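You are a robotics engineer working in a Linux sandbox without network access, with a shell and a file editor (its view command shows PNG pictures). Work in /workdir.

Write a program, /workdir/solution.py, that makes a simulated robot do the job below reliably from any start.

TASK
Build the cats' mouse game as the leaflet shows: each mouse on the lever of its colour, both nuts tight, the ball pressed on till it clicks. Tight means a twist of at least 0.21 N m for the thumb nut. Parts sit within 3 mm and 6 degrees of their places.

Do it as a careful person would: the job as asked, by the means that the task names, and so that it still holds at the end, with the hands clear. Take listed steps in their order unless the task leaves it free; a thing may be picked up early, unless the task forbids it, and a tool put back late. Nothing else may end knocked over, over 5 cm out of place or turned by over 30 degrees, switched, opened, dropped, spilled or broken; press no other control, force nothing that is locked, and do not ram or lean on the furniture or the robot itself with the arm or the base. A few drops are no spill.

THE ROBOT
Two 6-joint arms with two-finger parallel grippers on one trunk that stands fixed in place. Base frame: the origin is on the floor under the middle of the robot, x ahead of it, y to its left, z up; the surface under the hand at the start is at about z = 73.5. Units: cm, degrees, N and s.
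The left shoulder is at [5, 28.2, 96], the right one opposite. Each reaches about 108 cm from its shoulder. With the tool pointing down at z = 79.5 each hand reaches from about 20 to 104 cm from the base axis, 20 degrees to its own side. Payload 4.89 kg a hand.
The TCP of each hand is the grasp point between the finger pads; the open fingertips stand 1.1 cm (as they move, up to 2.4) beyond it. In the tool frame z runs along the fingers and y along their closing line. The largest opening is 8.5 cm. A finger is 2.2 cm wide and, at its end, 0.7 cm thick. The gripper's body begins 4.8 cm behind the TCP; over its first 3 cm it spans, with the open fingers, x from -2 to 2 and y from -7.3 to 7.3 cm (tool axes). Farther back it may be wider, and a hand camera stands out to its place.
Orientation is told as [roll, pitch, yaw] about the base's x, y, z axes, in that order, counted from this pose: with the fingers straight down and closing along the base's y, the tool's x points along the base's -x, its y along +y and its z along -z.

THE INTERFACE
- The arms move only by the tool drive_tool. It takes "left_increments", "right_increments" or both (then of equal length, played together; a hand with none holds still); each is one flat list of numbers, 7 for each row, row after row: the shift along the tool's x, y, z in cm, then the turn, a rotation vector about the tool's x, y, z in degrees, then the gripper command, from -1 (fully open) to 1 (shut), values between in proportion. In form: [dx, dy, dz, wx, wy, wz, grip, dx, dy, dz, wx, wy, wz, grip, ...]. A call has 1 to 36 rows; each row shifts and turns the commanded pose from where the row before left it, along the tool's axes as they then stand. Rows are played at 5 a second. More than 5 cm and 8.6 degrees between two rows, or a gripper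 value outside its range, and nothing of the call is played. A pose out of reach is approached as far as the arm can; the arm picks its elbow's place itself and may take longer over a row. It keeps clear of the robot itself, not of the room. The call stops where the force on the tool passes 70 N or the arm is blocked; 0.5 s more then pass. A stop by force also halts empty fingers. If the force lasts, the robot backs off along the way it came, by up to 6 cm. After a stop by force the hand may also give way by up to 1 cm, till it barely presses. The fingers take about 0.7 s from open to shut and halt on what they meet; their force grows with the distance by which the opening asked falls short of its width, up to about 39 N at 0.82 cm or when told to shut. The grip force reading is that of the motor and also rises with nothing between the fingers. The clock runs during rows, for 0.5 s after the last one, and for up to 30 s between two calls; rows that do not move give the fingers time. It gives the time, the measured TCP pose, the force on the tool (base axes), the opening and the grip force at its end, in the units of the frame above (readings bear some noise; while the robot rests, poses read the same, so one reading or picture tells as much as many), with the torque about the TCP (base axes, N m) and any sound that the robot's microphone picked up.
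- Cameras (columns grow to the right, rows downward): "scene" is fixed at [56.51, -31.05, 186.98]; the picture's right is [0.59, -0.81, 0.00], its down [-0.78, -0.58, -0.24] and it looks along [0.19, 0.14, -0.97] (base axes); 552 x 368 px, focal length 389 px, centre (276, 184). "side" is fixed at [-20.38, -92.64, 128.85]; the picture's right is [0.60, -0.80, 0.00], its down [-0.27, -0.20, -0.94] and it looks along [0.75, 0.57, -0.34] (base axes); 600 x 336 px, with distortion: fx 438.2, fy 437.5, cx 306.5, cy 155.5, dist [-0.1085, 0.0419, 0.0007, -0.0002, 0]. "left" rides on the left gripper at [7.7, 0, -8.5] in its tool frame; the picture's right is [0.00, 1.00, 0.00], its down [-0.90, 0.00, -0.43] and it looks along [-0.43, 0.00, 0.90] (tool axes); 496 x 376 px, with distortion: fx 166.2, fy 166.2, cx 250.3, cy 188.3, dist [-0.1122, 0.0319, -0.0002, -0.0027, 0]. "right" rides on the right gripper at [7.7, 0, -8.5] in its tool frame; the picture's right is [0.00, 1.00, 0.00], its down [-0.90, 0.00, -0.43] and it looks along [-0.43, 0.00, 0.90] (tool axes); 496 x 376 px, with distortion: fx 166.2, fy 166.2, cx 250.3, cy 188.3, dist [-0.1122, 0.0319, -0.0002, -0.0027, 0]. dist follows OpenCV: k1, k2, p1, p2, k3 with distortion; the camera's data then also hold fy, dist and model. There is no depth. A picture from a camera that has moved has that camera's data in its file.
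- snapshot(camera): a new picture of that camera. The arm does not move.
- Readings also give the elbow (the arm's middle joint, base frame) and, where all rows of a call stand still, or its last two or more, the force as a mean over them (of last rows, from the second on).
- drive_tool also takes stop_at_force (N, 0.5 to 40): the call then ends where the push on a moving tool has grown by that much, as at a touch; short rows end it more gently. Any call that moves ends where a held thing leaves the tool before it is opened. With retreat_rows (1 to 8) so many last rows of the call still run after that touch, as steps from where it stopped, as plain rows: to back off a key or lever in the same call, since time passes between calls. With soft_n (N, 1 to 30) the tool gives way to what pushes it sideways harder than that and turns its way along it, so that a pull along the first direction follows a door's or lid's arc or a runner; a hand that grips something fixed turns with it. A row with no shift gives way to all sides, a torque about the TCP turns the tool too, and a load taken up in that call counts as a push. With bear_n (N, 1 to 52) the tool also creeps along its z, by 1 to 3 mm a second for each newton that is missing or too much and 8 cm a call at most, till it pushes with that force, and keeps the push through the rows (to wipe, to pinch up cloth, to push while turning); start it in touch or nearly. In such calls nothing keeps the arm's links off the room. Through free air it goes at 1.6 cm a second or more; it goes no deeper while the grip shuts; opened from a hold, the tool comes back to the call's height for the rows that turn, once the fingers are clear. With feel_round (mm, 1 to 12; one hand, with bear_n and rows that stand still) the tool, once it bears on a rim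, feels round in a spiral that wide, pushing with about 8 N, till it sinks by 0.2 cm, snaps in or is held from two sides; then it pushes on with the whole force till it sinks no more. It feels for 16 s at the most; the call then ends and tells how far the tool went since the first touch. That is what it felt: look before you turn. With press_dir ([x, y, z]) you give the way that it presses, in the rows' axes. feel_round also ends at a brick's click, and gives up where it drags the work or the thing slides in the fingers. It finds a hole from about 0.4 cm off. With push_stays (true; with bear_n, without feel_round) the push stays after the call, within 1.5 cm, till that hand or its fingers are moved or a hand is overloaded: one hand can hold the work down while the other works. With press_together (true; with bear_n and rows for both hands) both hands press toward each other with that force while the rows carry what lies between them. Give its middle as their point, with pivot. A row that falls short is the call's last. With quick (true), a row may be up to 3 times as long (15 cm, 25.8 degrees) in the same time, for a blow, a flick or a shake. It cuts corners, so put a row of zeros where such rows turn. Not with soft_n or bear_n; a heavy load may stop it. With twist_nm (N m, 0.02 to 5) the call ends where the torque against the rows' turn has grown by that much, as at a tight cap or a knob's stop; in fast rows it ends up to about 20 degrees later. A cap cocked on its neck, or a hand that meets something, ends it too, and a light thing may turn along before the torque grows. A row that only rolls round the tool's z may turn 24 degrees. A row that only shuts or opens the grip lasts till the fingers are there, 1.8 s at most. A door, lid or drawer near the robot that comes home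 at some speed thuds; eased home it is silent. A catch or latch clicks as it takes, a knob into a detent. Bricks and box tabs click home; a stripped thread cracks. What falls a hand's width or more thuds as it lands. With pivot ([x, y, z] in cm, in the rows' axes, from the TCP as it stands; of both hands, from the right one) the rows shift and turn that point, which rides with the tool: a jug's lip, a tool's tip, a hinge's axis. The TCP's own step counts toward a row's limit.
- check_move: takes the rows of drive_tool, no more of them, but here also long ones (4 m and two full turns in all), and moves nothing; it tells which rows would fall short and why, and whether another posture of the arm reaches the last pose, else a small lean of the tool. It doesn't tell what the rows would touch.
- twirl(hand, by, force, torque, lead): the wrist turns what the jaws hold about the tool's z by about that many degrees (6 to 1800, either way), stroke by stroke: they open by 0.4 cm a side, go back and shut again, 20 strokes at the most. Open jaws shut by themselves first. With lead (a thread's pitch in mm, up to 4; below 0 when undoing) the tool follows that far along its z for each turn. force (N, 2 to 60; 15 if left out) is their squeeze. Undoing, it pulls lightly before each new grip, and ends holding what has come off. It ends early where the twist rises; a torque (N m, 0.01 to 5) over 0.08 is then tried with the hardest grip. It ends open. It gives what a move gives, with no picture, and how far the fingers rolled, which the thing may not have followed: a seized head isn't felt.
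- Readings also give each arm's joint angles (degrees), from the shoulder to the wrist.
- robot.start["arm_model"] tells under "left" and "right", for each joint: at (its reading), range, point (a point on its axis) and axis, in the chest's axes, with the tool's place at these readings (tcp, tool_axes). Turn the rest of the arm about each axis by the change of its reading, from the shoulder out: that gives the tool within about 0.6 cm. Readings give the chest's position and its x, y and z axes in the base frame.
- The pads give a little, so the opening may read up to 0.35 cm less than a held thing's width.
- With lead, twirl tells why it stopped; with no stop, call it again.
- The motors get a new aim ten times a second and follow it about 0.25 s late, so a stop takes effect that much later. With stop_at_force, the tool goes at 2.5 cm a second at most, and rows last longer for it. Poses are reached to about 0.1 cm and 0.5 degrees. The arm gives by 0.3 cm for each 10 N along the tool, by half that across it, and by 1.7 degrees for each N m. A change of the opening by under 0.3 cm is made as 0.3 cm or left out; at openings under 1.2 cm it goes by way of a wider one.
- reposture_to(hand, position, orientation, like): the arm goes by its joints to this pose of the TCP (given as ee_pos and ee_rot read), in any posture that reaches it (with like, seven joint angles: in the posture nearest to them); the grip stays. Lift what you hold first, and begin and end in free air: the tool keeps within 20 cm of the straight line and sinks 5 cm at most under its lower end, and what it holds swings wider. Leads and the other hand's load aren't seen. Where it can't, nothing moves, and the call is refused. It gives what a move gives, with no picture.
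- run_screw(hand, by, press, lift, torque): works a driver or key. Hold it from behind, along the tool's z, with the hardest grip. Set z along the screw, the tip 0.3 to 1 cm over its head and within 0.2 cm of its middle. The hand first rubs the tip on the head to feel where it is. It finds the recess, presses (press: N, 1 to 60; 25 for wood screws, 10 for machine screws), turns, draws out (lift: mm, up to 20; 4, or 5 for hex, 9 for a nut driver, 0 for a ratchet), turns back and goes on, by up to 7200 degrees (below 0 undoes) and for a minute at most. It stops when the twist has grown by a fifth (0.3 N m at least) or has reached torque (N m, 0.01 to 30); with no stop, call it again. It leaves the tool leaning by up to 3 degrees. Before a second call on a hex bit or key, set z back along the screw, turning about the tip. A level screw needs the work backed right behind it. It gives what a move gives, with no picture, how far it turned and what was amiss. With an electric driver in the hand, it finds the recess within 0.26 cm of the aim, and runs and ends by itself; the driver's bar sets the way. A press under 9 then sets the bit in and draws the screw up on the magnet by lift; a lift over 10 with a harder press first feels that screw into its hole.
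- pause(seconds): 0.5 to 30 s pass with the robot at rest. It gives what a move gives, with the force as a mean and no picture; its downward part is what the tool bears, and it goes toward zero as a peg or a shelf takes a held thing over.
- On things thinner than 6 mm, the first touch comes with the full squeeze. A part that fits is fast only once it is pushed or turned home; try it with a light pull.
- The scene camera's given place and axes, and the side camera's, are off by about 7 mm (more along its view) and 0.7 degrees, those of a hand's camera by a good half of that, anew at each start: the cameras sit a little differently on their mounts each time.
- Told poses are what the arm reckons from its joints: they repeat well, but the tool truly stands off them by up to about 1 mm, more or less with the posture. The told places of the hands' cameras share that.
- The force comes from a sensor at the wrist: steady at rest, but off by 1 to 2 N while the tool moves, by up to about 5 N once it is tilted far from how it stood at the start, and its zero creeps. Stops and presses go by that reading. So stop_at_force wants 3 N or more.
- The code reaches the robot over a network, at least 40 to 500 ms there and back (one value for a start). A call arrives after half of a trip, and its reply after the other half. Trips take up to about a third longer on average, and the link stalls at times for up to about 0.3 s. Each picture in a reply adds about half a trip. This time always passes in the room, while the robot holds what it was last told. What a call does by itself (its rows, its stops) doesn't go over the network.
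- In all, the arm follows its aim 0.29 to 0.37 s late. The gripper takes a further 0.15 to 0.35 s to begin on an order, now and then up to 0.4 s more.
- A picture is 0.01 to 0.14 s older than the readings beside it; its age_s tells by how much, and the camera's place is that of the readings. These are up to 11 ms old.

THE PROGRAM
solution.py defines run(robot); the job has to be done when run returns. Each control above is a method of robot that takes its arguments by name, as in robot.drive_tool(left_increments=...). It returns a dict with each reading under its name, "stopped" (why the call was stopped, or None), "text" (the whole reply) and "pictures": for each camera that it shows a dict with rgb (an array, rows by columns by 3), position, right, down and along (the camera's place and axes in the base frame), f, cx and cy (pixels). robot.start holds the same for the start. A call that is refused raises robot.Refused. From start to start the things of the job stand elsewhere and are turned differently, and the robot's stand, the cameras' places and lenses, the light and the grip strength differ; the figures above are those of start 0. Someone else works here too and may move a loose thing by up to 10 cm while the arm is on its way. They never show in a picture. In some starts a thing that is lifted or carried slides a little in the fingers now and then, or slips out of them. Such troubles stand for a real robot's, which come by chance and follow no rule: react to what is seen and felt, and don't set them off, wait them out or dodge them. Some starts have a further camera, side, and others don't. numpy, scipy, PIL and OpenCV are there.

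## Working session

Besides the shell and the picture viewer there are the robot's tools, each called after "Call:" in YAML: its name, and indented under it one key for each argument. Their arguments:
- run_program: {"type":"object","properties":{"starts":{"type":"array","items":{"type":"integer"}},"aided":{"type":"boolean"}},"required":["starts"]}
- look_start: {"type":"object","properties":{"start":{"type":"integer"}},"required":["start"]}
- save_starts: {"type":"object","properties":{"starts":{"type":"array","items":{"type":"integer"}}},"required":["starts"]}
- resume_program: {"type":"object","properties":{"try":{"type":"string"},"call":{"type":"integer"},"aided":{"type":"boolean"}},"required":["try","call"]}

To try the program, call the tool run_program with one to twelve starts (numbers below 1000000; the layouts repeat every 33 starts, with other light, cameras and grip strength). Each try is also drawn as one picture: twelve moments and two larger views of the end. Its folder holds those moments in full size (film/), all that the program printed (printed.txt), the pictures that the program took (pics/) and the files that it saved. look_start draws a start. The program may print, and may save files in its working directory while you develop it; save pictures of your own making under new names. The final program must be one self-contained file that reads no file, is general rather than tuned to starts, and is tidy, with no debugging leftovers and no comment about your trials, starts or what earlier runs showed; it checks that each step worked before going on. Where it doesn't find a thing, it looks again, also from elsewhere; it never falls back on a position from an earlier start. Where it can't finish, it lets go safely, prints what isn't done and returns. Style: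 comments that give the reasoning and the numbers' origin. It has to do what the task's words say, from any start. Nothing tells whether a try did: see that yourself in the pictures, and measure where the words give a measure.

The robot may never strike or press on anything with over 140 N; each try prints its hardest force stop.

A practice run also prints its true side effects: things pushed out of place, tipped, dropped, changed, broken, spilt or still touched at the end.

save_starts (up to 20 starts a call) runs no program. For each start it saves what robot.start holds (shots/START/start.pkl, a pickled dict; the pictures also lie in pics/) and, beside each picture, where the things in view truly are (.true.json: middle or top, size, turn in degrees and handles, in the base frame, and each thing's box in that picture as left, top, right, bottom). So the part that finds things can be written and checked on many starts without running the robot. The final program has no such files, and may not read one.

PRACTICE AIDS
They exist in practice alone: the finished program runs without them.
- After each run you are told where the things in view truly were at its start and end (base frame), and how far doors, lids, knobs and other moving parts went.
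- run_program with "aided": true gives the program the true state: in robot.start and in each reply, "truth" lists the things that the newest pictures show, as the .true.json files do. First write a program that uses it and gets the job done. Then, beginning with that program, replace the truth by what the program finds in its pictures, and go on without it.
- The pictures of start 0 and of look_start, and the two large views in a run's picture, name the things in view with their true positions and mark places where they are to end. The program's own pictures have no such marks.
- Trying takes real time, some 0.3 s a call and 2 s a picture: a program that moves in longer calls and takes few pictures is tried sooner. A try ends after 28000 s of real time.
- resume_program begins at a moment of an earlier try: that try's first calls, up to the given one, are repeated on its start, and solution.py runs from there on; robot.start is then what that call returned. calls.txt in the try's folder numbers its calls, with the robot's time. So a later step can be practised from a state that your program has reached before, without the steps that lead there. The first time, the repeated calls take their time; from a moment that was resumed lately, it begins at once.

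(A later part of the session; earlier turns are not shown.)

```bash
cd /workdir && cat src/70_hands.py src/80_build.py src/99_debug.py
```

```text
# ----------------------------------------------------------------------------------------------
# Handling: looking, taking and setting down.
# ----------------------------------------------------------------------------------------------

TOUCH = 4  # N; the force reading is off by 1 to 2 N while the tool moves


class Setback(Exception):
    """Something did not go as planned; the hand is empty, and the step can be tried again."""


class Hands:
    def __init__(self, robot):
        self.robot, self.scene = robot, Scene()
        self.arms = [Arm(robot, "left"), Arm(robot, "right")]
        self.held, self.width = None, 0  # the part in the working hand, and its width there

    def nearest(self, point):
        return min(self.arms, key=lambda arm: arm.posture(pose(point, DOWN))[0])

    def park(self, arm):
        """Beside the robot and short of the table, the hand is out of the other one's way."""
        home = tool_pose((48, 46 * arm.side, 106))
        if apart(arm.aim, home)[0] > 2:
            self.fly(arm, home)

    def travel(self, arm, goal):
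        self.park(next(other for other in self.arms if other is not arm))
        self.fly(arm, goal)

    def fly(self, arm, goal):
        """Goes up, across and down, no higher than need be: what slips out shall not fall far."""
        if self.scene.base.T is None:  # the first looks are all taken from above the post's height
            arm.go(goal, goal)
            return
        ground = Ground(self.scene)
        points = np.vstack(hand_points(round(max(arm.asked, arm.opening), 1)))[::3]
        if self.held:
            points = np.r_[points, apply(self.held.T, self.held.shape.cloud)]

        def spare(T):
            """A loose part may be anywhere by now, and none is taller than 5.6."""
            spots = apply(T, points)
            return min(ground.gap(spots, 2.4) - 1, spots[:, 2].min() - BOARD - 6.6,
                       ground.gap(np.array(arm.posture(T)[2]), 5) - 6)

        direct = [arm.aim, *line(arm.aim, goal, 4.0)]
        for height in np.arange(BOARD + 7, BOARD + 45, 1.5):
            across = [arm.within_reach(shifted(T, max(height - T[2, 3], 0) * Z)) for T in direct]
            if all(spare(T) > 0 for T in across):
                break
        # The arm lags and would cut the corners, so it waits there.
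        up, down = ([arm.within_reach(T) for T in line(a, b, 3.0)] if apart(a, b)[0] > 0.5 else []
                    for a, b in ((arm.aim, across[0]), (across[-1], goal)))
        stopped = arm.go(*up, *up[-1:], *across, *across[-1:] * bool(down), *down, step=4.9)
        self.check_hold(arm)
        if stopped:
            raise Setback(f"the {arm.name} arm was stopped on its way: {stopped}")

    def check_hold(self, arm):
        if self.held and abs(arm.opening - self.width) > 0.6:
            part, self.held = self.held, None
            part.T, part.held = arm.tool @ part.T, False
            part.T[2, 3] = BOARD + 1
            raise Setback(f"the {part.name} is not in the fingers")

    def look_at(self, arm, point, earlier=(), distance=17, but=None):
        """Takes a picture of the point, from a side that the earlier views leave open."""
        ground, options = Ground(self.scene), []
        covers = [b for b in self.scene.bodies(but, near=point, radius=12) if not b.held]
        around = point + 1.2 * ring(8) + 0.5 * Z
        sight = turn(X, -8) @ Z  # just ahead of the fingers
        for lean, yaw, more in product((0, 15, 30, 45), range(-120, 121, 30), (0, 5, 11)):
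            R = turn(Y, -lean) @ turn(Z, yaw) @ DOWN
            tool = pose(point - R @ apply(MOUNT, (distance + more) * sight), R)
            eye, (stretch, roll, _) = (tool @ MOUNT)[:3, 3], arm.posture(tool)
            parallax = min([50, *(angle(eye - point, v.eye[:3, 3] - point) for v in earlier)])
            cost = more / 8 + lean / 50 - parallax / 15 + apart(tool, arm.aim)[1] / 200
            cost += 3 * sum(hidden(around, eye, b.shape, b.T, 0).mean() for b in covers)
            cost += 500 * max(stretch - STRETCH, 0) + 50 * (abs(roll) > 160)
            options.append((cost, tool))
        tools = [arm.within_reach(tool) for _, tool in sorted(options, key=lambda entry: entry[0])]
        high = arm.within_reach(shifted(tools[0], 20 * Z))
        arm.asked = OPEN
        self.travel(arm, next((T for T in tools if ground.room(arm, T, OPEN, 1.6) > 2
                               and T[2, 3] > BOARD + 7.5), high))
        return arm.look()

    def survey(self):
        """Pictures of all that the arms can reach: a near row leaning forward, then a far one."""
        views = []
        for arm in self.arms:
            arm.asked = OPEN
            # The forearm runs 13 outboard of the hand, and on the left a tall cabinet stands near.
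            outer, inner = (39, 2) if arm.side > 0 else (-62, -14)
            for x, y, z, pitch in [*((68, y, 97, -12) for y in np.linspace(outer, inner, 3)),
                                   *((80, y, 99, 0) for y in np.linspace(inner, outer, 4))]:
                self.travel(arm, tool_pose((x, y, z), (0, pitch, 0)))
                views.append(arm.look())
        return views

    def first_look(self):
        """Finds the base, learns from it how the cameras sit, and finds the parts."""
        views = self.survey()
        if not self.scene.find_base(views):
            self.scene.base.T = None
            raise Setback("the base was not found")
        x, y, _ = self.scene.base.T[:3, 3]
        for arm in self.arms[::-1]:
            for angles in (0, 0, 65), (0, -35, 0), (0, 0, -65):
                place = (min(x - 9, 79), arm.side * max(arm.side * (y + 2), -2), 99)
                self.travel(arm, tool_pose(place, angles))
                views.append(arm.look())
        self.scene.calibrate(views)
        self.scene.find_parts(views)

    def inspect(self, part):
        """Two close looks from different sides tell just how a loose part lies."""
        for _ in range(3):
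            if part.T is None:
                self.scene.find_again(self.survey())
            if part.T is None:
                continue
            point, arm, views = part.centre, self.nearest(part.centre), []
            for _ in range(2):
                views.append(self.look_at(arm, point, views, but=part))
            if self.scene.find_near(part, views) and np.linalg.norm(part.centre - point) < 3:
                return views
        raise Setback(f"the {part.name} was not found")

    def take(self, part, move, views):
        """Takes the part as planned, after a last look from just above it."""
        arm, grip = move.arm, inv(part.T) @ move.start @ move.grip
        views = ([v for v in views if v.camera is arm.camera]
                 or [self.look_at(arm, part.centre, but=part)])
        closing = (part.T @ grip)[:3, 1]
        back = RISE * unit(Z - closing * closing[2])
        arm.asked = move.wide
        self.travel(arm, shifted(part.T @ grip, back))
        arm.grip(move.wide)
        views.append(arm.look())
        slack = (0.3, 0.3, 0.08, 0.2, 0.2, 3) if part.flat else (0.3, 0.3, 0.3, 4, 4, 4)
        body, _ = self.scene.judge(part, part.T, views, slack, (2, 1.2, 0.8))
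        merit = self.scene.judge(part, body.T, views[-1:], ARM_SLACK, (1.2,))[1]
        log("take", part.name, arm.name, "angles", angles_of(body.T @ grip), "shift", body.T[:3, 3] - part.T[:3, 3], f"{apart(body.T, part.T)[1]:.1f}deg merit {merit:.2f}")  # DBG
        if merit < 0.35 or apart(body.T, part.T)[0] > 0.6:
            raise Setback(f"the {part.name} is not where it was")
        tool = body.T @ grip
        arm.go(shifted(tool, back * 0.9))
        stopped = arm.go(tool, step=0.5, stop_at_force=TOUCH)
        if stopped and apart(arm.tool, tool)[0] > 0.25:
            arm.go(shifted(tool, back))
            raise Setback(f"the fingers met something beside the {part.name}")
        arm.grip(0)
        log("   width", arm.opening, move.width, "off", (inv(arm.tool) @ tool)[:3, 3], rotvec((inv(arm.tool) @ tool)[:3, :3]), "F", arm.read("ft_force"), stopped)  # DBG
        if not -0.4 < move.width - arm.opening < 0.4 + part.kind.give:
            arm.grip(move.wide)
            arm.go(shifted(tool, back))
            raise Setback(f"the {part.name} was not gripped as planned")
        # The pads centre the part; along them it is off by as much as the arm fell short.
        part.T = pose((inv(arm.tool) @ tool)[:3, 3] * (1, 0, 1)) @ inv(move.grip)
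        self.held, self.width, part.held = part, arm.opening, True

    def release(self, arm, opening, rise=RISE):
        part, self.held = self.held, None
        part.T, part.held = arm.tool @ part.T, False
        arm.grip(opening)
        arm.go(arm.within_reach(shifted(arm.aim, rise * Z)), step=1.5)

    def set_down(self, arm, place, opening):
        """Lowers the held part till it touches at the place. If it touches much sooner, something
        is in the way, and the part stays in the hand."""
        tool = place @ inv(self.held.T)
        self.travel(arm, shifted(tool, RISE * Z))
        arm.go(shifted(tool, -0.6 * Z), step=0.5, stop_at_force=TOUCH)
        self.check_hold(arm)
        log("   set down", arm.tool[:3, 3] - tool[:3, 3], arm.reply["stopped"])  # DBG
        if arm.tool[2, 3] - tool[2, 3] > 1.0:
            return False
        self.release(arm, opening)
        return True

    def shift(self, part, move, views):
        """Moves a part to a free spot."""
        self.take(part, move, views)
        if not self.set_down(move.arm, move.goal, move.release):
            self.set_down(move.arm, move.start, move.wide)
            self.scene.find_again(self.survey())

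    def holds_on(self, part, keep_clear=(), depth=0):
        """Looks at a loose part; returns the views and the holds on it. If there are none, a
        neighbour that hems it in is moved first."""
        for _ in range(3):
            views = self.inspect(part)
            take = Holds(self.arms, part.kind, [part.T], Ground(self.scene, part))
            if take.hands():
                return views, take
            cloud = apply(part.T, part.shape.cloud)
            near = [p for p in self.scene.bodies(part, self.scene.base, *keep_clear,
                                                 near=part.centre, radius=10) if p.on_base is None]
            if not near or depth > 1:
                break
            self.put_aside(max(near, key=lambda p: depth_in(cloud, p).max() + 99 * bool(Holds(
                self.arms, part.kind, [part.T], Ground(self.scene, part, p)).hands())),
                (*keep_clear, part), depth + 1)
        raise Setback(f"the fingers have no room at the {part.name}")

    def put_aside(self, part, keep_clear, depth=0):
        views, take = self.holds_on(part, keep_clear, depth)
        move = plan_rest(self.scene, Ground(self.scene, part, extra=keep_clear), part, take)
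        if not move:
            raise Setback(f"there is no free spot for the {part.name}")
        self.shift(part, move, views)


# ----------------------------------------------------------------------------------------------
# Building.
# ----------------------------------------------------------------------------------------------

HOVER = 0.7  # how far over its peg or slot a part is lined up


class Builder(Hands):
    def near_place(self):
        """Where the base has to be for a hand to come straight down on the studs and the wall."""
        T = pose((*self.scene.base.T[:2, 3], BOARD))
        far = np.array([pose((x, y, 10), DOWN)
                        for x, y in ((WALL_X, MIDDLE), (STUD_X, ENDS[0]), (STUD_X, ENDS[1]))])
        while np.min([arm.posture(T @ far)[0] for arm in self.arms], 0).max() > 0.977:
            T = shifted(T, -0.25 * X)
        return T

    def look_at_base(self):
        base = self.scene.base
        views = []
        for _ in range(2):
            point = apply(base.T, (0, 2, 3))
            views.append(self.look_at(self.nearest(point), point, views, 24, base))
        if not self.scene.find_base_near(views):
            raise Setback("the base was not found")
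        return views

    def fetch_base(self):
        """Clears the way and draws the base nearer, by one of its bearings."""
        scene, base, goal = self.scene, self.scene.base, self.near_place()
        way = base.T[0, 3] - goal[0, 3]
        if way < 1:
            return
        lane = Body(Shape().box((-12, 10 + way), (-19.5, 19.5), (-1, 3)), goal)
        for part in scene.bodies(base)[::-1]:
            if part.on_base is None and depth_in(apply(part.T, part.shape.cloud), lane).max() > 0:
                self.put_aside(part, (lane,))
        views, ground = self.look_at_base(), Ground(scene, base)
        move = plan_move(base.kind, *(Holds(self.arms, base.kind, [T], ground)
                                      for T in (base.T, goal)))
        if not move:
            raise Setback("the base is out of reach")
        self.take(base, move, views)
        stopped = move.arm.go(goal @ move.grip, step=0.8, stop_at_force=25)
        log("   drag", stopped, move.arm.read("ft_force"))  # DBG
        self.release(move.arm, move.release)
        self.look_at_base()

    def line_up(self, arm, step, spin):
        """Corrects the hand by a picture that shows both the held part and its seat, so that the
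        arm's own errors drop out. Returns the tool pose at which the part will be home."""
        scene, part = self.scene, self.held
        grasped = part.T
        shape = part.shape.squeezed(arm.opening / part.kind.grips[0][2]) if part.kind.give else part.shape
        for _ in range(3):
            view = arm.look()
            base = Body(scene.base.shape, scene.base.T, (0.3, 0.3, 0.1, 0.2, 0.2, 1))
            held = Body(shape, grasped, (0.06, 0.02, 0.06, 0.3, 0.6, 0.3), held=True)
            bodies = [base, held]
            if step.sort == "mouse":  # its lever has some play
                lever = next(p for p in scene.parts if p.name == f"{step.colour} lever")
                bodies.append(Body(lever.shape, lever.T, (0.2, 0.2, 0.1, 0.5, 0.5, 1.5)))
            others = scene.bodies(part, scene.base, *[lever] if step.sort == "mouse" else [])
            fit(bodies, [view], others, (3, 1.5, 0.8, 0.6))
            if base.support < 0.4:
                raise Setback("the base is not where it was")
            seat = base.T @ pose(step.at) @ spin
            if step.sort == "mouse":
                seat[:2, 3] = apply(bodies[2].T, (6.2, 0, 2))[:2]
            home = seat @ inv(held.T)
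            hover = shifted(home, (step.entry + HOVER) * Z)
            log("   line up", hover[:3, 3] - view.true_tool[:3, 3], rotvec(hover[:3, :3] @ view.true_tool[:3, :3].T), "held", (held.T - grasped)[:3, 3], rotvec(held.T[:3, :3] @ grasped[:3, :3].T), "base", (base.T - scene.base.T)[:3, 3], rotvec(base.T[:3, :3] @ scene.base.T[:3, :3].T), "sup", np.array([b.support for b in bodies]), "lag", view.tool[:3, 3] - arm.aim[:3, 3])  # DBG
            scene.move_base(pose((*base.T[:2, 3], BOARD), turn(Z, heading(base.T))))
            part.T = held.T
            ends = apply(held.T, part.shape.cloud)
            miss = np.abs(apply(hover, ends) - apply(view.true_tool, ends))[:, :2].max()
            arm.go(hover @ inv(view.true_tool) @ arm.aim)
            if miss < 0.25:
                break
        return shifted(arm.aim, -(step.entry + HOVER) * Z)

    def lower(self, arm, home, step):
        """Lowers the part till it touches; where that is too soon, the hand feels round."""
        for _ in range(4):
            stopped = arm.go(shifted(arm.aim, (home[2, 3] - arm.aim[2, 3] - 0.4) * Z), step=0.4,
                             stop_at_force=TOUCH)
            self.check_hold(arm)
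            log("   lower", arm.tool[:3, 3] - home[:3, 3], "F", arm.read("ft_force"), "M", arm.read("moment"), bool(stopped))  # DBG
            if arm.tool[2, 3] - home[2, 3] < 0.4 + step.entry * (step.sort in ("nut", "ball")):
                return True
            arm.play([arm.aim] * 2, bear_n=9, feel_round=4, press_dir=list(-arm.aim[2, :3]))
            self.check_hold(arm)
            log("   feel", arm.tool[:3, 3] - home[:3, 3], "F", arm.read("ft_force"), [x[:90] for x in extra(arm.reply)])  # DBG
            if arm.tool[2, 3] - home[2, 3] < 0.4:
                return True
        return False

    def build_in(self, step):
        scene = self.scene
        loose = [p for p in scene.parts if p.name == f"{step.colour} {step.sort}" and p.on_base is None]
        part = min(loose, key=lambda p: 999 if p.T is None else
                   np.linalg.norm(p.centre - apply(scene.base.T, step.at)) + 2 * p.lean)
        for _ in range(4):
            views, take = self.holds_on(part)
            ground, seat = Ground(scene, part), scene.base.T @ pose(step.at)
            put = Holds(self.arms, part.kind, [seat], ground, step.entry + HOVER,
                        1 if step.sort == "nut" else 56)
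            move = plan_move(part.kind, take, put) if part.flat and part.lean < 5 else None
            log("plan", part.name, part.centre, f"merit {part.merit:.2f} lean {part.lean:.0f} flat {part.flat}", move and round(move.cost, 1))  # DBG
            if move:
                break
            move = plan_rest(scene, ground, part, take, put)
            if not move:
                raise Setback(f"no way to bring the {part.name} to its place")
            self.shift(part, move, views)
        else:
            raise Setback(f"the {part.name} does not come to stand upright")
        arm, spin = move.arm, inv(seat) @ move.goal
        self.take(part, move, views)
        self.travel(arm, shifted(move.goal @ inv(part.T), (step.entry + HOVER) * Z))
        mark("hover", self, step=step, move=move[2:], arm=arm.name, spin=spin)  # DBG
        home = self.line_up(arm, step, spin)
        if step.sort == "nut":
            raise SystemExit
        if not self.lower(arm, home, step):
            arm.go(shifted(home, (step.entry + HOVER) * Z), step=1)
            self.set_down(arm, move.start, move.wide)
            raise Setback(f"the {part.name} does not go in")
        self.release(arm, move.release, max(RISE, step.entry + HOVER))
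        self.check_seat(arm, part, step, spin)

    def check_seat(self, arm, part, step, spin):
        scene = self.scene
        view = arm.look()
        base = Body(scene.base.shape, scene.base.T, (0.3, 0.3, 0.1, 0.2, 0.2, 1))
        body = Body(part.shape, scene.base.T @ pose(step.at) @ spin, (0.3, 0.3, 0.1, 2, 2, 2))
        fit([base, body], [view], scene.bodies(part, scene.base), (3, 1.5, 0.8))
        off = inv(base.T @ pose(step.at)) @ body.T @ inv(spin)
        log("   seated", off[:3, 3], rotvec(off[:3, :3]), f"sup {body.support:.2f} {base.support:.2f} base moved", (base.T - scene.base.T)[:3, 3])  # DBG
        part.on_base = inv(base.T) @ body.T
        scene.move_base(pose((*base.T[:2, 3], BOARD), turn(Z, heading(base.T))))

    def persist(self, action, *arguments):
        for _ in range(4):
            try:
                return action(*arguments)
            except Setback as setback:
                print(f"Setback: {setback}.")
                if self.held:
                    raise
        raise Setback("too many setbacks")


def run(robot):
    builder = Builder(robot)
    builder.persist(builder.first_look)
    mark("surveyed", builder)  # DBG
    builder.persist(builder.fetch_base)
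    for step in STEPS:
        mark("step", builder, step=step)  # DBG
        builder.persist(builder.build_in, step)


import pickle, time, os, traceback
np.set_printoptions(precision=2, suppress=True, linewidth=250)
CALLS = [0]
LOG = []
def log(*a):
    print(f"[{CALLS[0]}]", *a, flush=True)
def state_of(b):
    S = b.scene
    return dict(parts=[(p.T, p.held, p.on_base, p.flat, p.merit) for p in (S.base, *S.parts)], board=S.board.T,
                arms=[(a.aim, a.asked, a.camera.error, a.camera.woods) for a in b.arms], width=b.width, calls=CALLS[0])
def restore(b, st):
    S = b.scene
    for p, v in zip((S.base, *S.parts), st["parts"]):
        p.T, p.held, p.on_base, p.flat, p.merit = v
        if p.held: b.held = p
    S.board.T, b.width, CALLS[0] = st["board"], st["width"], st["calls"]
    for a, v in zip(b.arms, st["arms"]):
        a.aim, a.asked, a.camera.error, a.camera.woods = v
MARKS = {}
def mark(name, b, **more):
    st = state_of(b); st.update({k: tuple(v) if isinstance(v, tuple) else v for k, v in more.items()}); st["name"] = name
    MARKS[CALLS[0]] = st
    if name != "hover": log("=====", name, more.get("step", ("", ""))[:2], f"t={max(a.reply['time'] for a in b.arms):.0f}")
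    pickle.dump((MARKS, LOG), open("marks.pkl", "wb"))
class Spy:
    def __init__(self, robot):
        self.robot, self.start, self.b = robot, robot.start, None
    def __getattr__(self, name):
        def call(**k):
            r = getattr(self.robot, name)(**k)
            CALLS[0] += 1
            e = {x: y for x, y in r.items() if x not in ("pictures", "text", "truth")}
            if name == "snapshot":
                e["picture"] = {x: y for x, y in r["pictures"][k["camera"]].items() if x != "rgb"}
                e["state"] = state_of(self.b) if self.b else None
                e["opening"] = [a.opening for a in self.b.arms if a.name == k["camera"]][0]
                e["truth"] = r.get("truth")
                os.makedirs("views", exist_ok=True)
                cv2.imwrite(f"views/{CALLS[0]}.png", np.asarray(r["pictures"][k["camera"]]["rgb"])[:, :, ::-1])
                if e["state"]: e["state"]["arms"] = [(*v[:3], np.median(v[3], 0) if v[3] else None) for v in e["state"]["arms"]]
            elif r["stopped"] or name != "drive_tool": e["text"] = r["text"]
            for x in r:
                if 'leant' in x or 'blocked' in str(r.get('stopped')) and x == 'stopped': log('!!!!', x, r['stopped'])
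            LOG.append((CALLS[0], name, {x: y for x, y in k.items()}, e))
            return r
        return call
_init = Hands.__init__
def _spied(self, robot):
    spy = Spy(robot); _init(self, spy); spy.b = self
Hands.__init__ = _spied
_run = run
def guarded(f):
    def run(robot):
        try: f(robot)
        except SystemExit: pass
        except Exception: print(traceback.format_exc()[-400:])
        pickle.dump((MARKS, LOG), open("marks.pkl", "wb"))
    return run
run = guarded(_run)
def resumed(robot, run, call):
    """Builder in the state of the last mark or snapshot up to this call."""
    M, L = pickle.load(open(f"/workdir/runs/{run}/marks.pkl", "rb"))
    start = pickle.load(open("/workdir/shots/0/start.pkl", "rb"))
    class R:
        def __getattr__(self, name): return getattr(robot, name)
    r = R(); r.start = start
    b = Builder(r)
    if call in M: st = M[call]
    else:
        st = [l for l in L if l[0] <= call and l[1] == "snapshot"][-1][3]["state"]
        st["arms"] = [(*v[:3], [v[3]] * 9) for v in st["arms"]]
    restore(b, st); CALLS[0] = call
    MARKS.update({k: v for k, v in M.items() if k <= call}); LOG.extend(l for l in L if l[0] <= call)
    for a in b.arms:
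        a.reply = [l for l in L if l[0] <= call and l[1] != "snapshot"][-1][3]
        if call not in M: a.aim = a.tool
    return b, st
def extra(r):
    return [l for l in r["text"].split("\n") if not l.startswith(("time", "left", "right", "chest", "hardest", "stops so"))]
```

```bash
cd /workdir && cat ed.py lg.py o1.py dims.py things.py; ls runs; ls runs/012_start8 | head; ls exp; cat exp/feel.py
```

```text
def sub(f,*pairs):
    f='/workdir/src/'+f; s=open(f).read()
    for a,b in pairs:
        assert s.count(a)>=1,(f,a); s=s.replace(a,b)
    open(f,'w').write(s)
def cut(f,start,end,new):
    f='/workdir/src/'+f; s=open(f).read(); i=s.index(start); j=s.index(end,i+1) if end else len(s)
    open(f,'w').write(s[:i]+new+s[j:])
import pickle,sys
from core import *
np.set_printoptions(precision=2,suppress=True,linewidth=220)
def loadlog(run): return pickle.load(open(f'/workdir/runs/{run}/marks.pkl','rb'))
def view_of(run,entry,cams=None):
    n,_,k,e=entry; p=dict(e['picture']); p['rgb']=cv2.imread(f'/workdir/runs/{run}/views/{n}.png')[:,:,::-1].copy()
    a=e['state']['arms'][0 if k['camera']=='left' else 1]
    if cams is not None and k['camera'] in cams: c=cams[k['camera']]
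    else:
        c=Camera(); c.error=a[2].copy(); c.woods=[a[3]]*9 if a[3] is not None else []
        if cams is not None: cams[k['camera']]=c
    v=View(p,c,e['opening']); v.n=n; v.hand=k['camera']; v.state=e['state']; v.truth=e.get('truth'); return v
def getviews(run,ns):
    M,L=loadlog(run); D={l[0]:l for l in L}; cams={}
    return [view_of(run,D[n],cams) for n in ns]
def scene_of(st):
    S=Scene()
    for p,v in zip((S.base,*S.parts),st['parts']): p.T,p.held,p.on_base,p.flat,p.merit=v
    S.board.T=st['board']; return S
if __name__=='__main__':
    M,L=loadlog(sys.argv[1]); a,b=int(sys.argv[2]),int(sys.argv[3])
    for n,name,k,e in L:
        if a<=n<=b:
            if name=='snapshot': print(n,'snap',k['camera']); continue
            h=k.get('hand') or ('left' if 'left_increments' in k else 'right'); rows=np.reshape(k.get(h+'_increments',[0]*7),(-1,7))
            print(n,name[:5],h[0],len(rows),rows[:,:6].sum(0),{x:y for x,y in k.items() if 'incr' not in x},f"t{e['time']:.1f}",np.array(e[h+'_ee_pos']),np.array(e[h+'_ee_rot']),'w',e[h+'_width'],'F',np.array(e[h+'_ft_force']),(e['stopped'] or '')[:int(sys.argv[4]) if len(sys.argv)>4 else 0],e.get('sound',''))
from lg import *
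from dims import overlay
from ortho import stack
def held_overlay(run,n,scale=2,after=True):
    M,L=loadlog(run); snaps=[l[0] for l in L if l[1]=='snapshot']
    v=getviews(run,[n])[0]
    st=getviews(run,[snaps[snaps.index(n)+1]])[0].state if after and snaps[-1]!=n else v.state
    S=scene_of(v.state); S2=scene_of(st)
    B=[b for b in S.bodies() if b.held or b is S.base or b.on_base is not None]
    return overlay(v,B,scale,crop=(60,0,436,330))
if __name__=='__main__':
    stack([[held_overlay(a.split(':')[0],int(a.split(':')[1])) for a in sys.argv[1:]]],'a')
from core import *
def upright(x,y,z=0): return pose((x,y,z))
def base(d):
    s=Shape()
    s.box((-d['px'],d['px']),(-d['py'],d['py']),(0,d['pz']),foot=0.3)
    c=d['mid']
    spans=[(c+k*5-d['bw'],c+k*5+d['bw']) for k in(-1,0,1)]+[(c+d['e0'],c+d['e1']),(c-d['e1'],c-d['e0'])]
    for y in spans:
        for x in((d['bx']-d['bo'],d['bx']-d['bi']),(d['bx']+d['bi'],d['bx']+d['bo'])): s.box(x,y,(1.2,d['bz']),foot=0)
    for k in(-1,1):
        s.lathe([(d['kr'],4.4),(d['kr'],d['kz'])],upright(d['bx'],c+k*d['ky']),foot=0)
        s.lathe([(d['sr'],1.2),(d['sr'],d['sz'])],upright(d['sx'],c+k*d['sy']),foot=0)
        s.lathe([(d['tr'],d['sz']),(d['tr'],d['tz'])],upright(d['sx'],c+k*d['sy']),foot=0)
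        for j in(-1,1): s.lathe([(d['dr'],1.2),(d['dr'],d['dz'])],upright(d['sx']+j*d['dx'],c+k*d['sy']),foot=0)
        s.box((d['w1'],d['w2']),sorted((c+k*d['wy0'],c+k*d['wy1'])),(1.2,d['wz']),foot=0)
    s.box((d['r0'],d['r1']),(c-d['ry'],c+d['ry']),(1.2,d['rz']),foot=0)
    s.box((d['w0'],d['w1']),(c-d['wy'],c+d['wy']),(1.2,d['wz']),foot=0)
    s.box((d['w2'],d['w3']),(c-d['wy1'],c+d['wy1']),(1.2,d['wz']),foot=0)
    s.lathe([(d['Pr'],1.2),(d['Pr'],d['Pz'])],upright(d['Px'],d['Py']),foot=0)
    s.lathe([(d['Qr'],d['Pz']),(d['Qr'],d['Qz'])],upright(d['Px'],d['Py']),foot=0)
    return s
D={}
D['base']=dict(px=10,py=18,pz=1.2,mid=4.4,bw=1.4,e0=8.6,e1=12.5,bx=-3,bo=1.2,bi=.45,bz=4.4,kr=.4,kz=6.0,ky=11.2,sr=.3,sz=8,tr=.4,tz=9.5,sx=4.5,sy=11.2,dr=.25,dz=2.2,dx=1.8,
 w0=7.1,w1=7.6,w2=9.5,w3=10,wy=9.5,wy0=12.6,wy1=13.1,wz=2.2,r0=5.4,r1=6.6,ry=9.5,rz=2.7,Pr=.7,Pz=17.5,Px=-2,Py=-14,Qr=.4,Qz=18.8)
def lid(d):
    s=Shape().box((-d['x'],d['x']),(-d['y'],d['y']),(0,d['z']),foot=.3)
    for y in(-7.5,-2.5,2.5,7.5): s.hole((0,y*d['pitch']/5,d['z']),d['R'])
    for y in(-1,1): s.hole((0,y*d['hy'],d['z']),d['r'])
    return s
D['lid']=dict(x=2.8,y=12.8,z=1.2,R=1.8,r=.5,hy=11.2,pitch=5)
def overlay(view,bodies,scale=3,crop=None,others=()):
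    im=cv2.resize(view.rgb[:,:,::-1],None,fx=scale,fy=scale,interpolation=cv2.INTER_CUBIC)
    im=np.ascontiguousarray(np.clip(im*(215./np.percentile(view.rgb,98)),0,255).astype(np.uint8)); allp=[]
    for b in bodies:
        rows=outline(b,view,[*bodies,*others]); uv=view.project(apply(b.pose_in(view),rows[:,:3])); allp.append(uv)
        for p in (uv+.5)*scale-.5: cv2.circle(im,(int(p[0]*16),int(p[1]*16)),12,(255,0,255),-1,cv2.LINE_AA,4)
    if crop is None: return im
    if isinstance(crop,int):
        a=np.vstack(allp)
        if not len(a): return im[:10,:10]
        crop=(*np.maximum(a.min(0)-crop,0),*(a.max(0)+crop))
    x0,y0,x1,y1=[int(v*scale) for v in crop]; return im[y0:y1,x0:x1]
def refine(make,d,body,views,others=(),blurs=(1.5,1,.7,.7),fixed=(),also=(),cameras=()):
    for blur in blurs:
        body.shape=make(d); fit([body,*also],views,others,(blur,),cameras)
        names=[k for k in d if k not in fixed]; s0=body.shape
        # index rows through the weight-free copies
        Js=[];rs=[];ws=[]
        alt=[]
        for k in names:
            e=dict(d);e[k]+=1e-5; s=make(e)
            if s.edges.shape!=s0.edges.shape or s.skin.shape!=s0.skin.shape: e[k]-=2e-5; s=make(e); sg=-1
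            else: sg=1
            alt.append(sg*np.r_[s.edges[:,:3]-s0.edges[:,:3],s.skin[:,:3]-s0.skin[:,:3]]/1e-5)
        alt=np.array(alt)
        from scipy.spatial import cKDTree
        tree=cKDTree(np.r_[s0.edges[:,:3],s0.skin[:,:3]])
        for v in views:
            rows=outline(body,v,[*also,*others])
            if len(rows)<4: continue
            t=Trace(body,v,rows,np.ceil(2*blur+1)); gap,w,pts,slope=t.residuals(blur); T=body.pose_in(v)
            idx=tree.query(rows[:,:3])[1]
            J=np.einsum('kni,ni->nk',alt[:,idx],slope@T[:3,:3])
            Js.append(np.c_[J,slope,np.radians(np.cross(pts-T[:3,3],slope))]);rs.append(gap);ws.append(w)
        J=np.vstack(Js);r=np.concatenate(rs);w=np.concatenate(ws)
        N=(J.T*w)@J+np.diag(np.r_[np.full(len(names),1/.3**2),body.slack**-2.]); x=np.linalg.solve(N,(J.T*w)@r); sd=np.sqrt(np.diag(np.linalg.inv(N)))
        for k,dx in zip(names,x): d[k]+=1.3*dx
    body.shape=make(d)
    print(' '.join(f'{k}={d[k]:.2f}'+('?' if s>.03 else '') for k,s in zip(names,sd)),'| rms',round(np.sqrt(np.average(r*r,weights=w)),2),'sup',round(body.support,2),np.round(body.T[:3,3],2),round(heading(body.T),2),round(angle(body.T[:3,2],Z),1))
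def lever(d):
    s=Shape().box((d['x0'],d['x1']),(-d['y'],d['y']),(0,d['z']),foot=.3)
    s.lathe([(d['R'],d['z']),(d['R'],d['pz'])],upright(d['px'],0))
    s.lathe([(d['r'],d['z']),(d['r'],d['gz'])],upright(d['gx'],0),own=False,foot=0)
    s.lathe([(d['ar'],-d['al']),(d['ar'],d['al'])],pose((d['ax'],0,d['az']),turn(X,90)),own=False)
    return s
D['lever']=dict(x0=-8,x1=8.3,y=.9,z=1.2,R=1.5,pz=1.7,px=-6.8,r=.3,gz=2.7,gx=6.7,ar=.3,al=2.1,ax=-1,az=.6)
def block(d):
    s=Shape().box((-d['x'],d['x']),(-d['y'],d['y']),(0,d['z']),foot=.3)
    s.hole((0,0,d['z']),d['R'])
    for x in(-1,1): s.hole((x*d['hx'],0,d['z']),d['r'])
    return s
D['block']=dict(x=2.8,y=1.2,z=5.5,R=.45,r=.35,hx=1.8)
def wall(d): return Shape().box((-d['x'],d['x']),(-d['y'],d['y']),(0,d['z']),foot=.3)
D['wall']=dict(x=.8,y=12.5,z=5.5)
def keeper(d):
    s=Shape().box((-d['x'],d['x']),(-d['y'],d['y']),(0,d['z']),foot=.3)
    for y in(-1,1): s.hole((0,y*d['hy'],d['z']),d['r'])
    return s
D['keeper']=dict(x=1.2,y=12.5,z=1.2,r=.45,hy=11.3)
def drum(d): return Shape().lathe([(d['R'],0),(d['R'],d['z'])],foot=.3).hole((0,0,d['z']),d['r'])
D['drum']=dict(R=2.6,z=4,r=.85); D['nut']=dict(R=1.3,z=1.0,r=.4)
def pads(d):
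    s=Shape()
    for k in(-1,1): s.box((d['x0'],d['x1']),sorted((k*d['y0']+d['c'],k*d['y1']+d['c'])),(d['z0'],d['z1']),foot=0)
    return s
D['pads']=dict(x0=-1.1,x1=1.1,y0=4.25,y1=5.0,z0=-2.3,z1=1.06,c=0)
def mouse(d):
    s=Shape().lathe([(d['r0'],0),(d['r1'],1.2),(d['r2'],2.2),(d['r3'],2.8),(d['r4'],3.4),(d['r5'],3.9),(d['r6'],4.3),(.2,d['z'])],foot=.3)
    return s
D['mouse']=dict(r0=1.28,r1=1.3,r2=1.3,r3=1.2,r4=1.0,r5=.75,r6=.45,z=4.55)
def ball(d):
    a=np.radians(np.linspace(-42,90,13))
    s=Shape().lathe(np.c_[d['R']*np.cos(a),d['R']*np.sin(a)],foot=0)
    return s.lathe([(d['r'],-d['l']),(d['r'],-1.4)],own=False)
D['ball']=dict(R=1.98,r=1.35,l=3.0)
import json,glob,sys
def things(i):
    names={}
    for f in glob.glob(f'/workdir/shots/{i}/pics/*.true.json'):
        for t in json.load(open(f))['things']:
            names[(t['name'],tuple(t['centre']))]=t
    return [names[k] for k in sorted(names)]
if __name__=='__main__':
    for i in sys.argv[1:]:
        print('---',i)
        for t in things(i): print(t['name'].ljust(18),t['centre'],t['size'],t['yaw'],t['tilt'],t['foot_top_z'],{k:v for k,v in t.items() if k not in('name','centre','size','yaw','tilt','foot_top_z','box')})
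003_start0
004_start0
004_start4
005_start0
006_start0
007_start0
008_start10
008_start14
008_start17
008_start18
008_start2
008_start22
008_start25
008_start3
008_start31
008_start4
008_start8
008_start9
009_start2
009_start22
009_start8
010_start2
011_start8
012_start2
012_start8
calls.txt
film
film.png
marks.pkl
pics
printed.txt
solution.py
views
ball.py
feel.py
hand.py
survey.py
@guarded
def run(robot):
    b,st=resumed(robot,'009_start8',207); a=b.arms[1]
    home=shifted(a.aim,-(1.55+HOVER)*Z)
    def show(t): log(t,f"t={a.reply['time']:.1f}",a.tool[:3,3]-home[:3,3],rotvec(a.tool[:3,:3]@home[:3,:3].T),a.read('ft_force'),a.opening,extra(a.reply))
    for off in ((0.2,0,0),(0,0.2,0),(-.15,-.15,0)):
        a.go(shifted(home,np.array(off)+2.3*Z)); show('hover')
        a.go(shifted(home,np.array(off)),step=.3,stop_at_force=4); show('touch')
        a.play([a.aim]*2,bear_n=8,feel_round=4,press_dir=[float(x) for x in -a.aim[2,:3]]); show('feel')
        a.look()
        a.go(shifted(a.aim,0.8*Z),step=.2); show('pull'); a.look()
        a.go(shifted(a.aim,1.4*Z),step=.2); show('pull'); a.look()
```

```bash
cd /workdir && tail -n 75 runs/012_start8/printed.txt | cut -c1-260; python3 things.py 8 | cut -c1-220
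```

```text
[203] ===== step ('mouse', 'green') t=465
[207] plan green mouse [ 77.11 -51.57  76.64] merit 0.89 lean 0 flat True 1.2
[210] take green mouse right angles [ -0.19   0.04 -13.19] shift [ 0.02 -0.02  0.01] 4.9deg merit 0.91
[213]    width 2.68 2.7 off [-0.03  0.04  0.01] [ 0.09  0.04 -0.31] F [-1.1  0.2 -0.4] None
[215]    line up [0.08 0.02 0.06] [0.32 0.06 0.23] held [-0.02  0.03 -0.03] [0.31 0.19 0.  ] base [ 0.13 -0.08  0.09] [-0.1   0.13  0.05] sup [0.69 0.77 0.81] lag [ 0.03 -0.15  0.01]
[217]    lower [ 0.1  -0.05  0.03] F [-1.1  0.2  0.3] M [-0.01 -0.13  0.01] True
[220]    seated [-0.06  0.02  0.05] [ 0.36  2.84 -0.09] sup 0.86 0.82 base moved [-0.02 -0.02  0.08]
[220] ===== step ('mouse', 'blue') t=499
[225] plan blue mouse [78.24  6.27 76.66] merit 0.88 lean 0 flat True 0.3
[231] take blue mouse right angles [ 0.07  0.08 77.75] shift [-0.17  0.    0.03] 0.1deg merit 0.97
[234]    width 2.68 2.7 off [-0.01 -0.02 -0.01] [0.13 0.08 0.25] F [-0.9 -0.1 -0.3] None
[236]    line up [0.03 0.07 0.01] [-0.16  0.7  -0.26] held [-0.03  0.04 -0.02] [ 0.44 -0.23  0.  ] base [-0.06  0.09  0.05] [-0.03  0.05 -0.3 ] sup [0.64 0.67 0.61] lag [-0.07 -0.07  0.04]
[238]    lower [-0.04  0.01  0.11] F [-1.1 -0.2  0.3] M [ 0.07 -0.12  0.  ] True
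[241]    seated [0.04 0.02 0.18] [ 0.06  0.53 -0.07] sup 0.85 0.69 base moved [-0.04 -0.03  0.01]
[241] ===== step ('block', 'white') t=548
[245] plan white block [63.3  -4.8  76.26] merit 0.94 lean 0 flat True 0.8
[248] take white block right angles [-0.02 -9.79 56.21] shift [-0.01 -0.01  0.05] 0.2deg merit 0.96
[251]    width 5.6 5.6 off [-0.01  0.01 -0.06] [-0.05  0.41  0.18] F [0.2 0.  0.3] None
[253]    line up [ 0.12 -0.01 -0.36] [ 0.72 -0.08  0.36] held [-0.08  0.04  0.05] [0.04 0.78 0.1 ] base [-0.    0.01 -0.03] [ 0.02 -0.09  0.09] sup [0.65 0.84] lag [-0.11 -0.08  0.  ]
[255]    lower [-0.06 -0.01  6.7 ] F [-1.3 -0.3  0.1] M [-0.06  0.05  0.  ] True
[256]    feel [-1.06 -0.24  0.26] F [ 1.9 -2.6  7.8] ['the right tool went since the first touch: [-1.05, -0.27, -0.11]']
[259]    seated [0.5  0.24 0.1 ] [ 2.47 -0.38 -0.38] sup 0.45 0.49 base moved [-0.11 -0.28  0.08]
[259] ===== step ('block', 'white') t=606
[264] plan white block [63.53 18.17 76.27] merit 0.97 lean 0 flat True 0.4
[270] take white block right angles [ 0.08  0.12 -4.22] shift [-0.1  -0.    0.05] 0.2deg merit 0.88
[273]    width 5.6 5.6 off [ 0.03 -0.03  0.03] [0.12 0.02 0.02] F [-1.  -0.1 -0.6] None
[275]    line up [-0.27  0.04 -0.21] [0.56 0.91 0.19] held [-0.04  0.05  0.05] [ 0.23  0.77 -0.03] base [-0.43 -0.06 -0.05] [-0.38  0.39  0.3 ] sup [0.74 0.85] lag [-0.04 -0.1  -0.03]
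[277]    line up [-0.03 -0.04  0.1 ] [-0.24 -0.43  0.18] held [-0.04  0.05  0.05] [ 0.24  0.82 -0.05] base [0.04 0.   0.02] [-0.43  0.17  0.01] sup [0.78 0.86] lag [ 0.02 -0.06 -0.03]
[279]    lower [-0.01  0.04  0.25] F [-0.4  0.4 -0.6] M [-0.04 -0.13  0.01] True
[282]    seated [-0.04  0.06  0.22] [-0.71 -0.45  0.17] sup 0.92 0.83 base moved [ 0.   -0.03  0.01]
[282] ===== step ('wall', 'white') t=661
[286] plan white wall [ 97.42 -60.45  76.84] merit 0.94 lean 2 flat False None
[289] take white wall right angles [ -1.31 -10.34 -29.94] shift [-0.06 -0.05  0.17] 0.5deg merit 0.88
[292]    width 1.59 1.6 off [-0.12 -0.02  0.02] [-0.04 -0.25 -0.25] F [-1.6 -0.2 -0.6] None
[294]    set down [ 0.05  0.04 -0.13] stopped in row 12 (right hand): the force on the tool changed by as much as was asked; the commanded pose now lies on the row's line, as far along as the tool got
[300] plan white wall [ 85.81 -41.7   76.9 ] merit 0.97 lean 2 flat False None
[303] take white wall right angles [-1.35  0.04 -0.32] shift [ 0.04 -0.11  0.21] 1.1deg merit 0.89
[306]    width 1.59 1.6 off [-0.07 -0.1   0.  ] [-0.05  0.05  0.42] F [-0.9  0.1 -0.6] None
[308]    set down [-0.05  0.02 -0.02] stopped in row 12 (right hand): the force on the tool changed by as much as was asked; the commanded pose now lies on the row's line, as far along as the tool got
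[314] plan white wall [ 85.71 -41.7   76.9 ] merit 0.97 lean 2 flat False None
[317] take white wall right angles [-1.37  0.05 -0.13] shift [ 0.05 -0.11  0.21] 1.1deg merit 0.89
[320]    width 1.59 1.6 off [-0.05 -0.07 -0.02] [ 0.17 -0.05  0.03] F [-1.2  0.3 -0.4] None
[322]    set down [-0.04  0.03 -0.05] stopped in row 12 (right hand): the force on the tool changed by as much as was asked; the commanded pose now lies on the row's line, as far along as the tool got
[328] plan white wall [ 85.71 -41.74  77.12] merit 0.97 lean 0 flat True 1.5
[331] take white wall right angles [-0.73  0.03 -0.23] shift [ 0.03 -0.05  0.02] 0.5deg merit 0.87
[334]    width 1.59 1.6 off [0.05 0.01 0.  ] [-0.17  0.13  0.23] F [-1.6  0.  -0.4] None
[336]    line up [ 0.02  0.1  -0.22] [1.99 0.5  0.29] held [-0.01  0.03 -0.29] [0.27 2.39 0.52] base [-0.08  0.11  0.08] [-0.29 -0.11 -0.02] sup [0.55 0.75] lag [-0.07 -0.12  0.01]
[338]    line up [0.   0.01 0.  ] [0.29 0.09 0.22] held [-0.02  0.03 -0.29] [0.27 2.5  0.48] base [0.01 0.01 0.11] [-0.08  0.01  0.13] sup [0.58 0.76] lag [-0.05 -0.13  0.04]
[340]    lower [ 0.05 -0.08  0.51] F [-1.4 -0.5  0.8] M [ 0.25 -0.2   0.  ] True
[341]    feel [-0.27 -0.24  0.34] F [ 4.6 -4.3  6.1] ['the right tool went since the first touch: [-0.27, -0.16, -0.13]']
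[344]    seated [0.06 0.27 0.88] [-2.14 -1.34  0.05] sup 0.86 0.70 base moved [-0.18 -0.41 -0.26]
[344] ===== step ('lid', 'cheese') t=812
numpy/_core/fromnumeric.py:3860: RuntimeWarning: Mean of empty slice.
  return _methods._mean(a, axis=axis, dtype=dtype,
numpy/_core/_methods.py:136: RuntimeWarning: invalid value encountered in divide
  ret = um.true_divide(
[348] plan cheese lid [ 77.91 -71.79  74.08] merit nan lean 0 flat False None
Setback: no way to bring the cheese lid to its place.
[352] plan cheese lid [ 77.92 -71.8   74.08] merit nan lean 0 flat False None
Setback: no way to bring the cheese lid to its place.
[356] plan cheese lid [ 77.93 -71.8   74.07] merit nan lean 0 flat False None
Setback: no way to bring the cheese lid to its place.
[360] plan cheese lid [ 77.92 -71.8   74.08] merit nan lean 0 flat False None
Setback: no way to bring the cheese lid to its place.
Traceback (most recent call last):
  File "solution.py", line 1686, in run
    try: f(robot)
         ~^^^^^^^
  File "solution.py", line 1630, in run
    builder.persist(builder.build_in, step)
    ~~~~~~~~~~~~~~~^^^^^^^^^^^^^^^^^^^^^^^^
  File "solution.py", line 1620, in persist
    raise Setback("too many setbacks")
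<run_path>.Setback: too many setbacks

--- 8
back wall          [97.4, -60.5, 77.1] [25.0, 1.6, 5.5] -30.0 0 [74.4, 79.9] {}
beech base         [88.7, -18.0, 83.8] [36.0, 20.0, 18.8] -90.0 0 [74.4, 93.2] {}
beige sisal drum   [79.8, 27.7, 76.3] [5.2, 5.2, 4.0] 90.0 20 [73.5, 79.0] {}
blue lever         [91.0, -49.8, 75.7] [4.2, 16.6, 2.7] -90.0 0 [74.4, 77.1] {}
blue mouse         [78.2, 6.3, 76.6] [2.7, 2.7, 4.5] -90.0 0 [74.4, 78.9] {}
cheese lid         [72.1, -18.6, 75.0] [25.6, 5.6, 1.2] -90.0 0 [74.4, 75.6] {}
green lever        [91.0, -42.3, 75.7] [4.2, 16.6, 2.7] -90.0 0 [74.4, 77.1] {}
green mouse        [77.2, -51.6, 76.6] [2.7, 2.7, 4.5] 178.0 0 [74.4, 78.9] {}
keeper bar         [80.4, 21.1, 75.0] [25.0, 2.4, 1.2] -179.0 0 [74.4, 75.6] {}
red lever          [91.0, 13.8, 75.7] [4.2, 16.6, 2.7] -90.0 0 [74.4, 77.1] {}
red mouse          [78.2, -39.4, 76.6] [2.7, 2.7, 4.5] -171.0 0 [74.4, 78.9] {}
side block         [63.4, -4.8, 76.2] [2.4, 5.6, 5.5] -124.0 0 [73.5, 79.0] {}
side block         [63.5, 18.2, 76.2] [2.4, 5.6, 5.5] -4.0 0 [73.5, 79.0] {}
teal sisal drum    [64.6, -40.9, 76.0] [5.2, 5.2, 4.0] -32.0 13 [73.3, 78.8] {}
yellow lever       [91.0, 6.3, 75.7] [4.2, 16.6, 2.7] -90.0 0 [74.4, 77.1] {}
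yellow mouse       [74.7, 14.3, 76.6] [2.7, 2.7, 4.5] -157.0 0 [74.4, 78.9] {}
```

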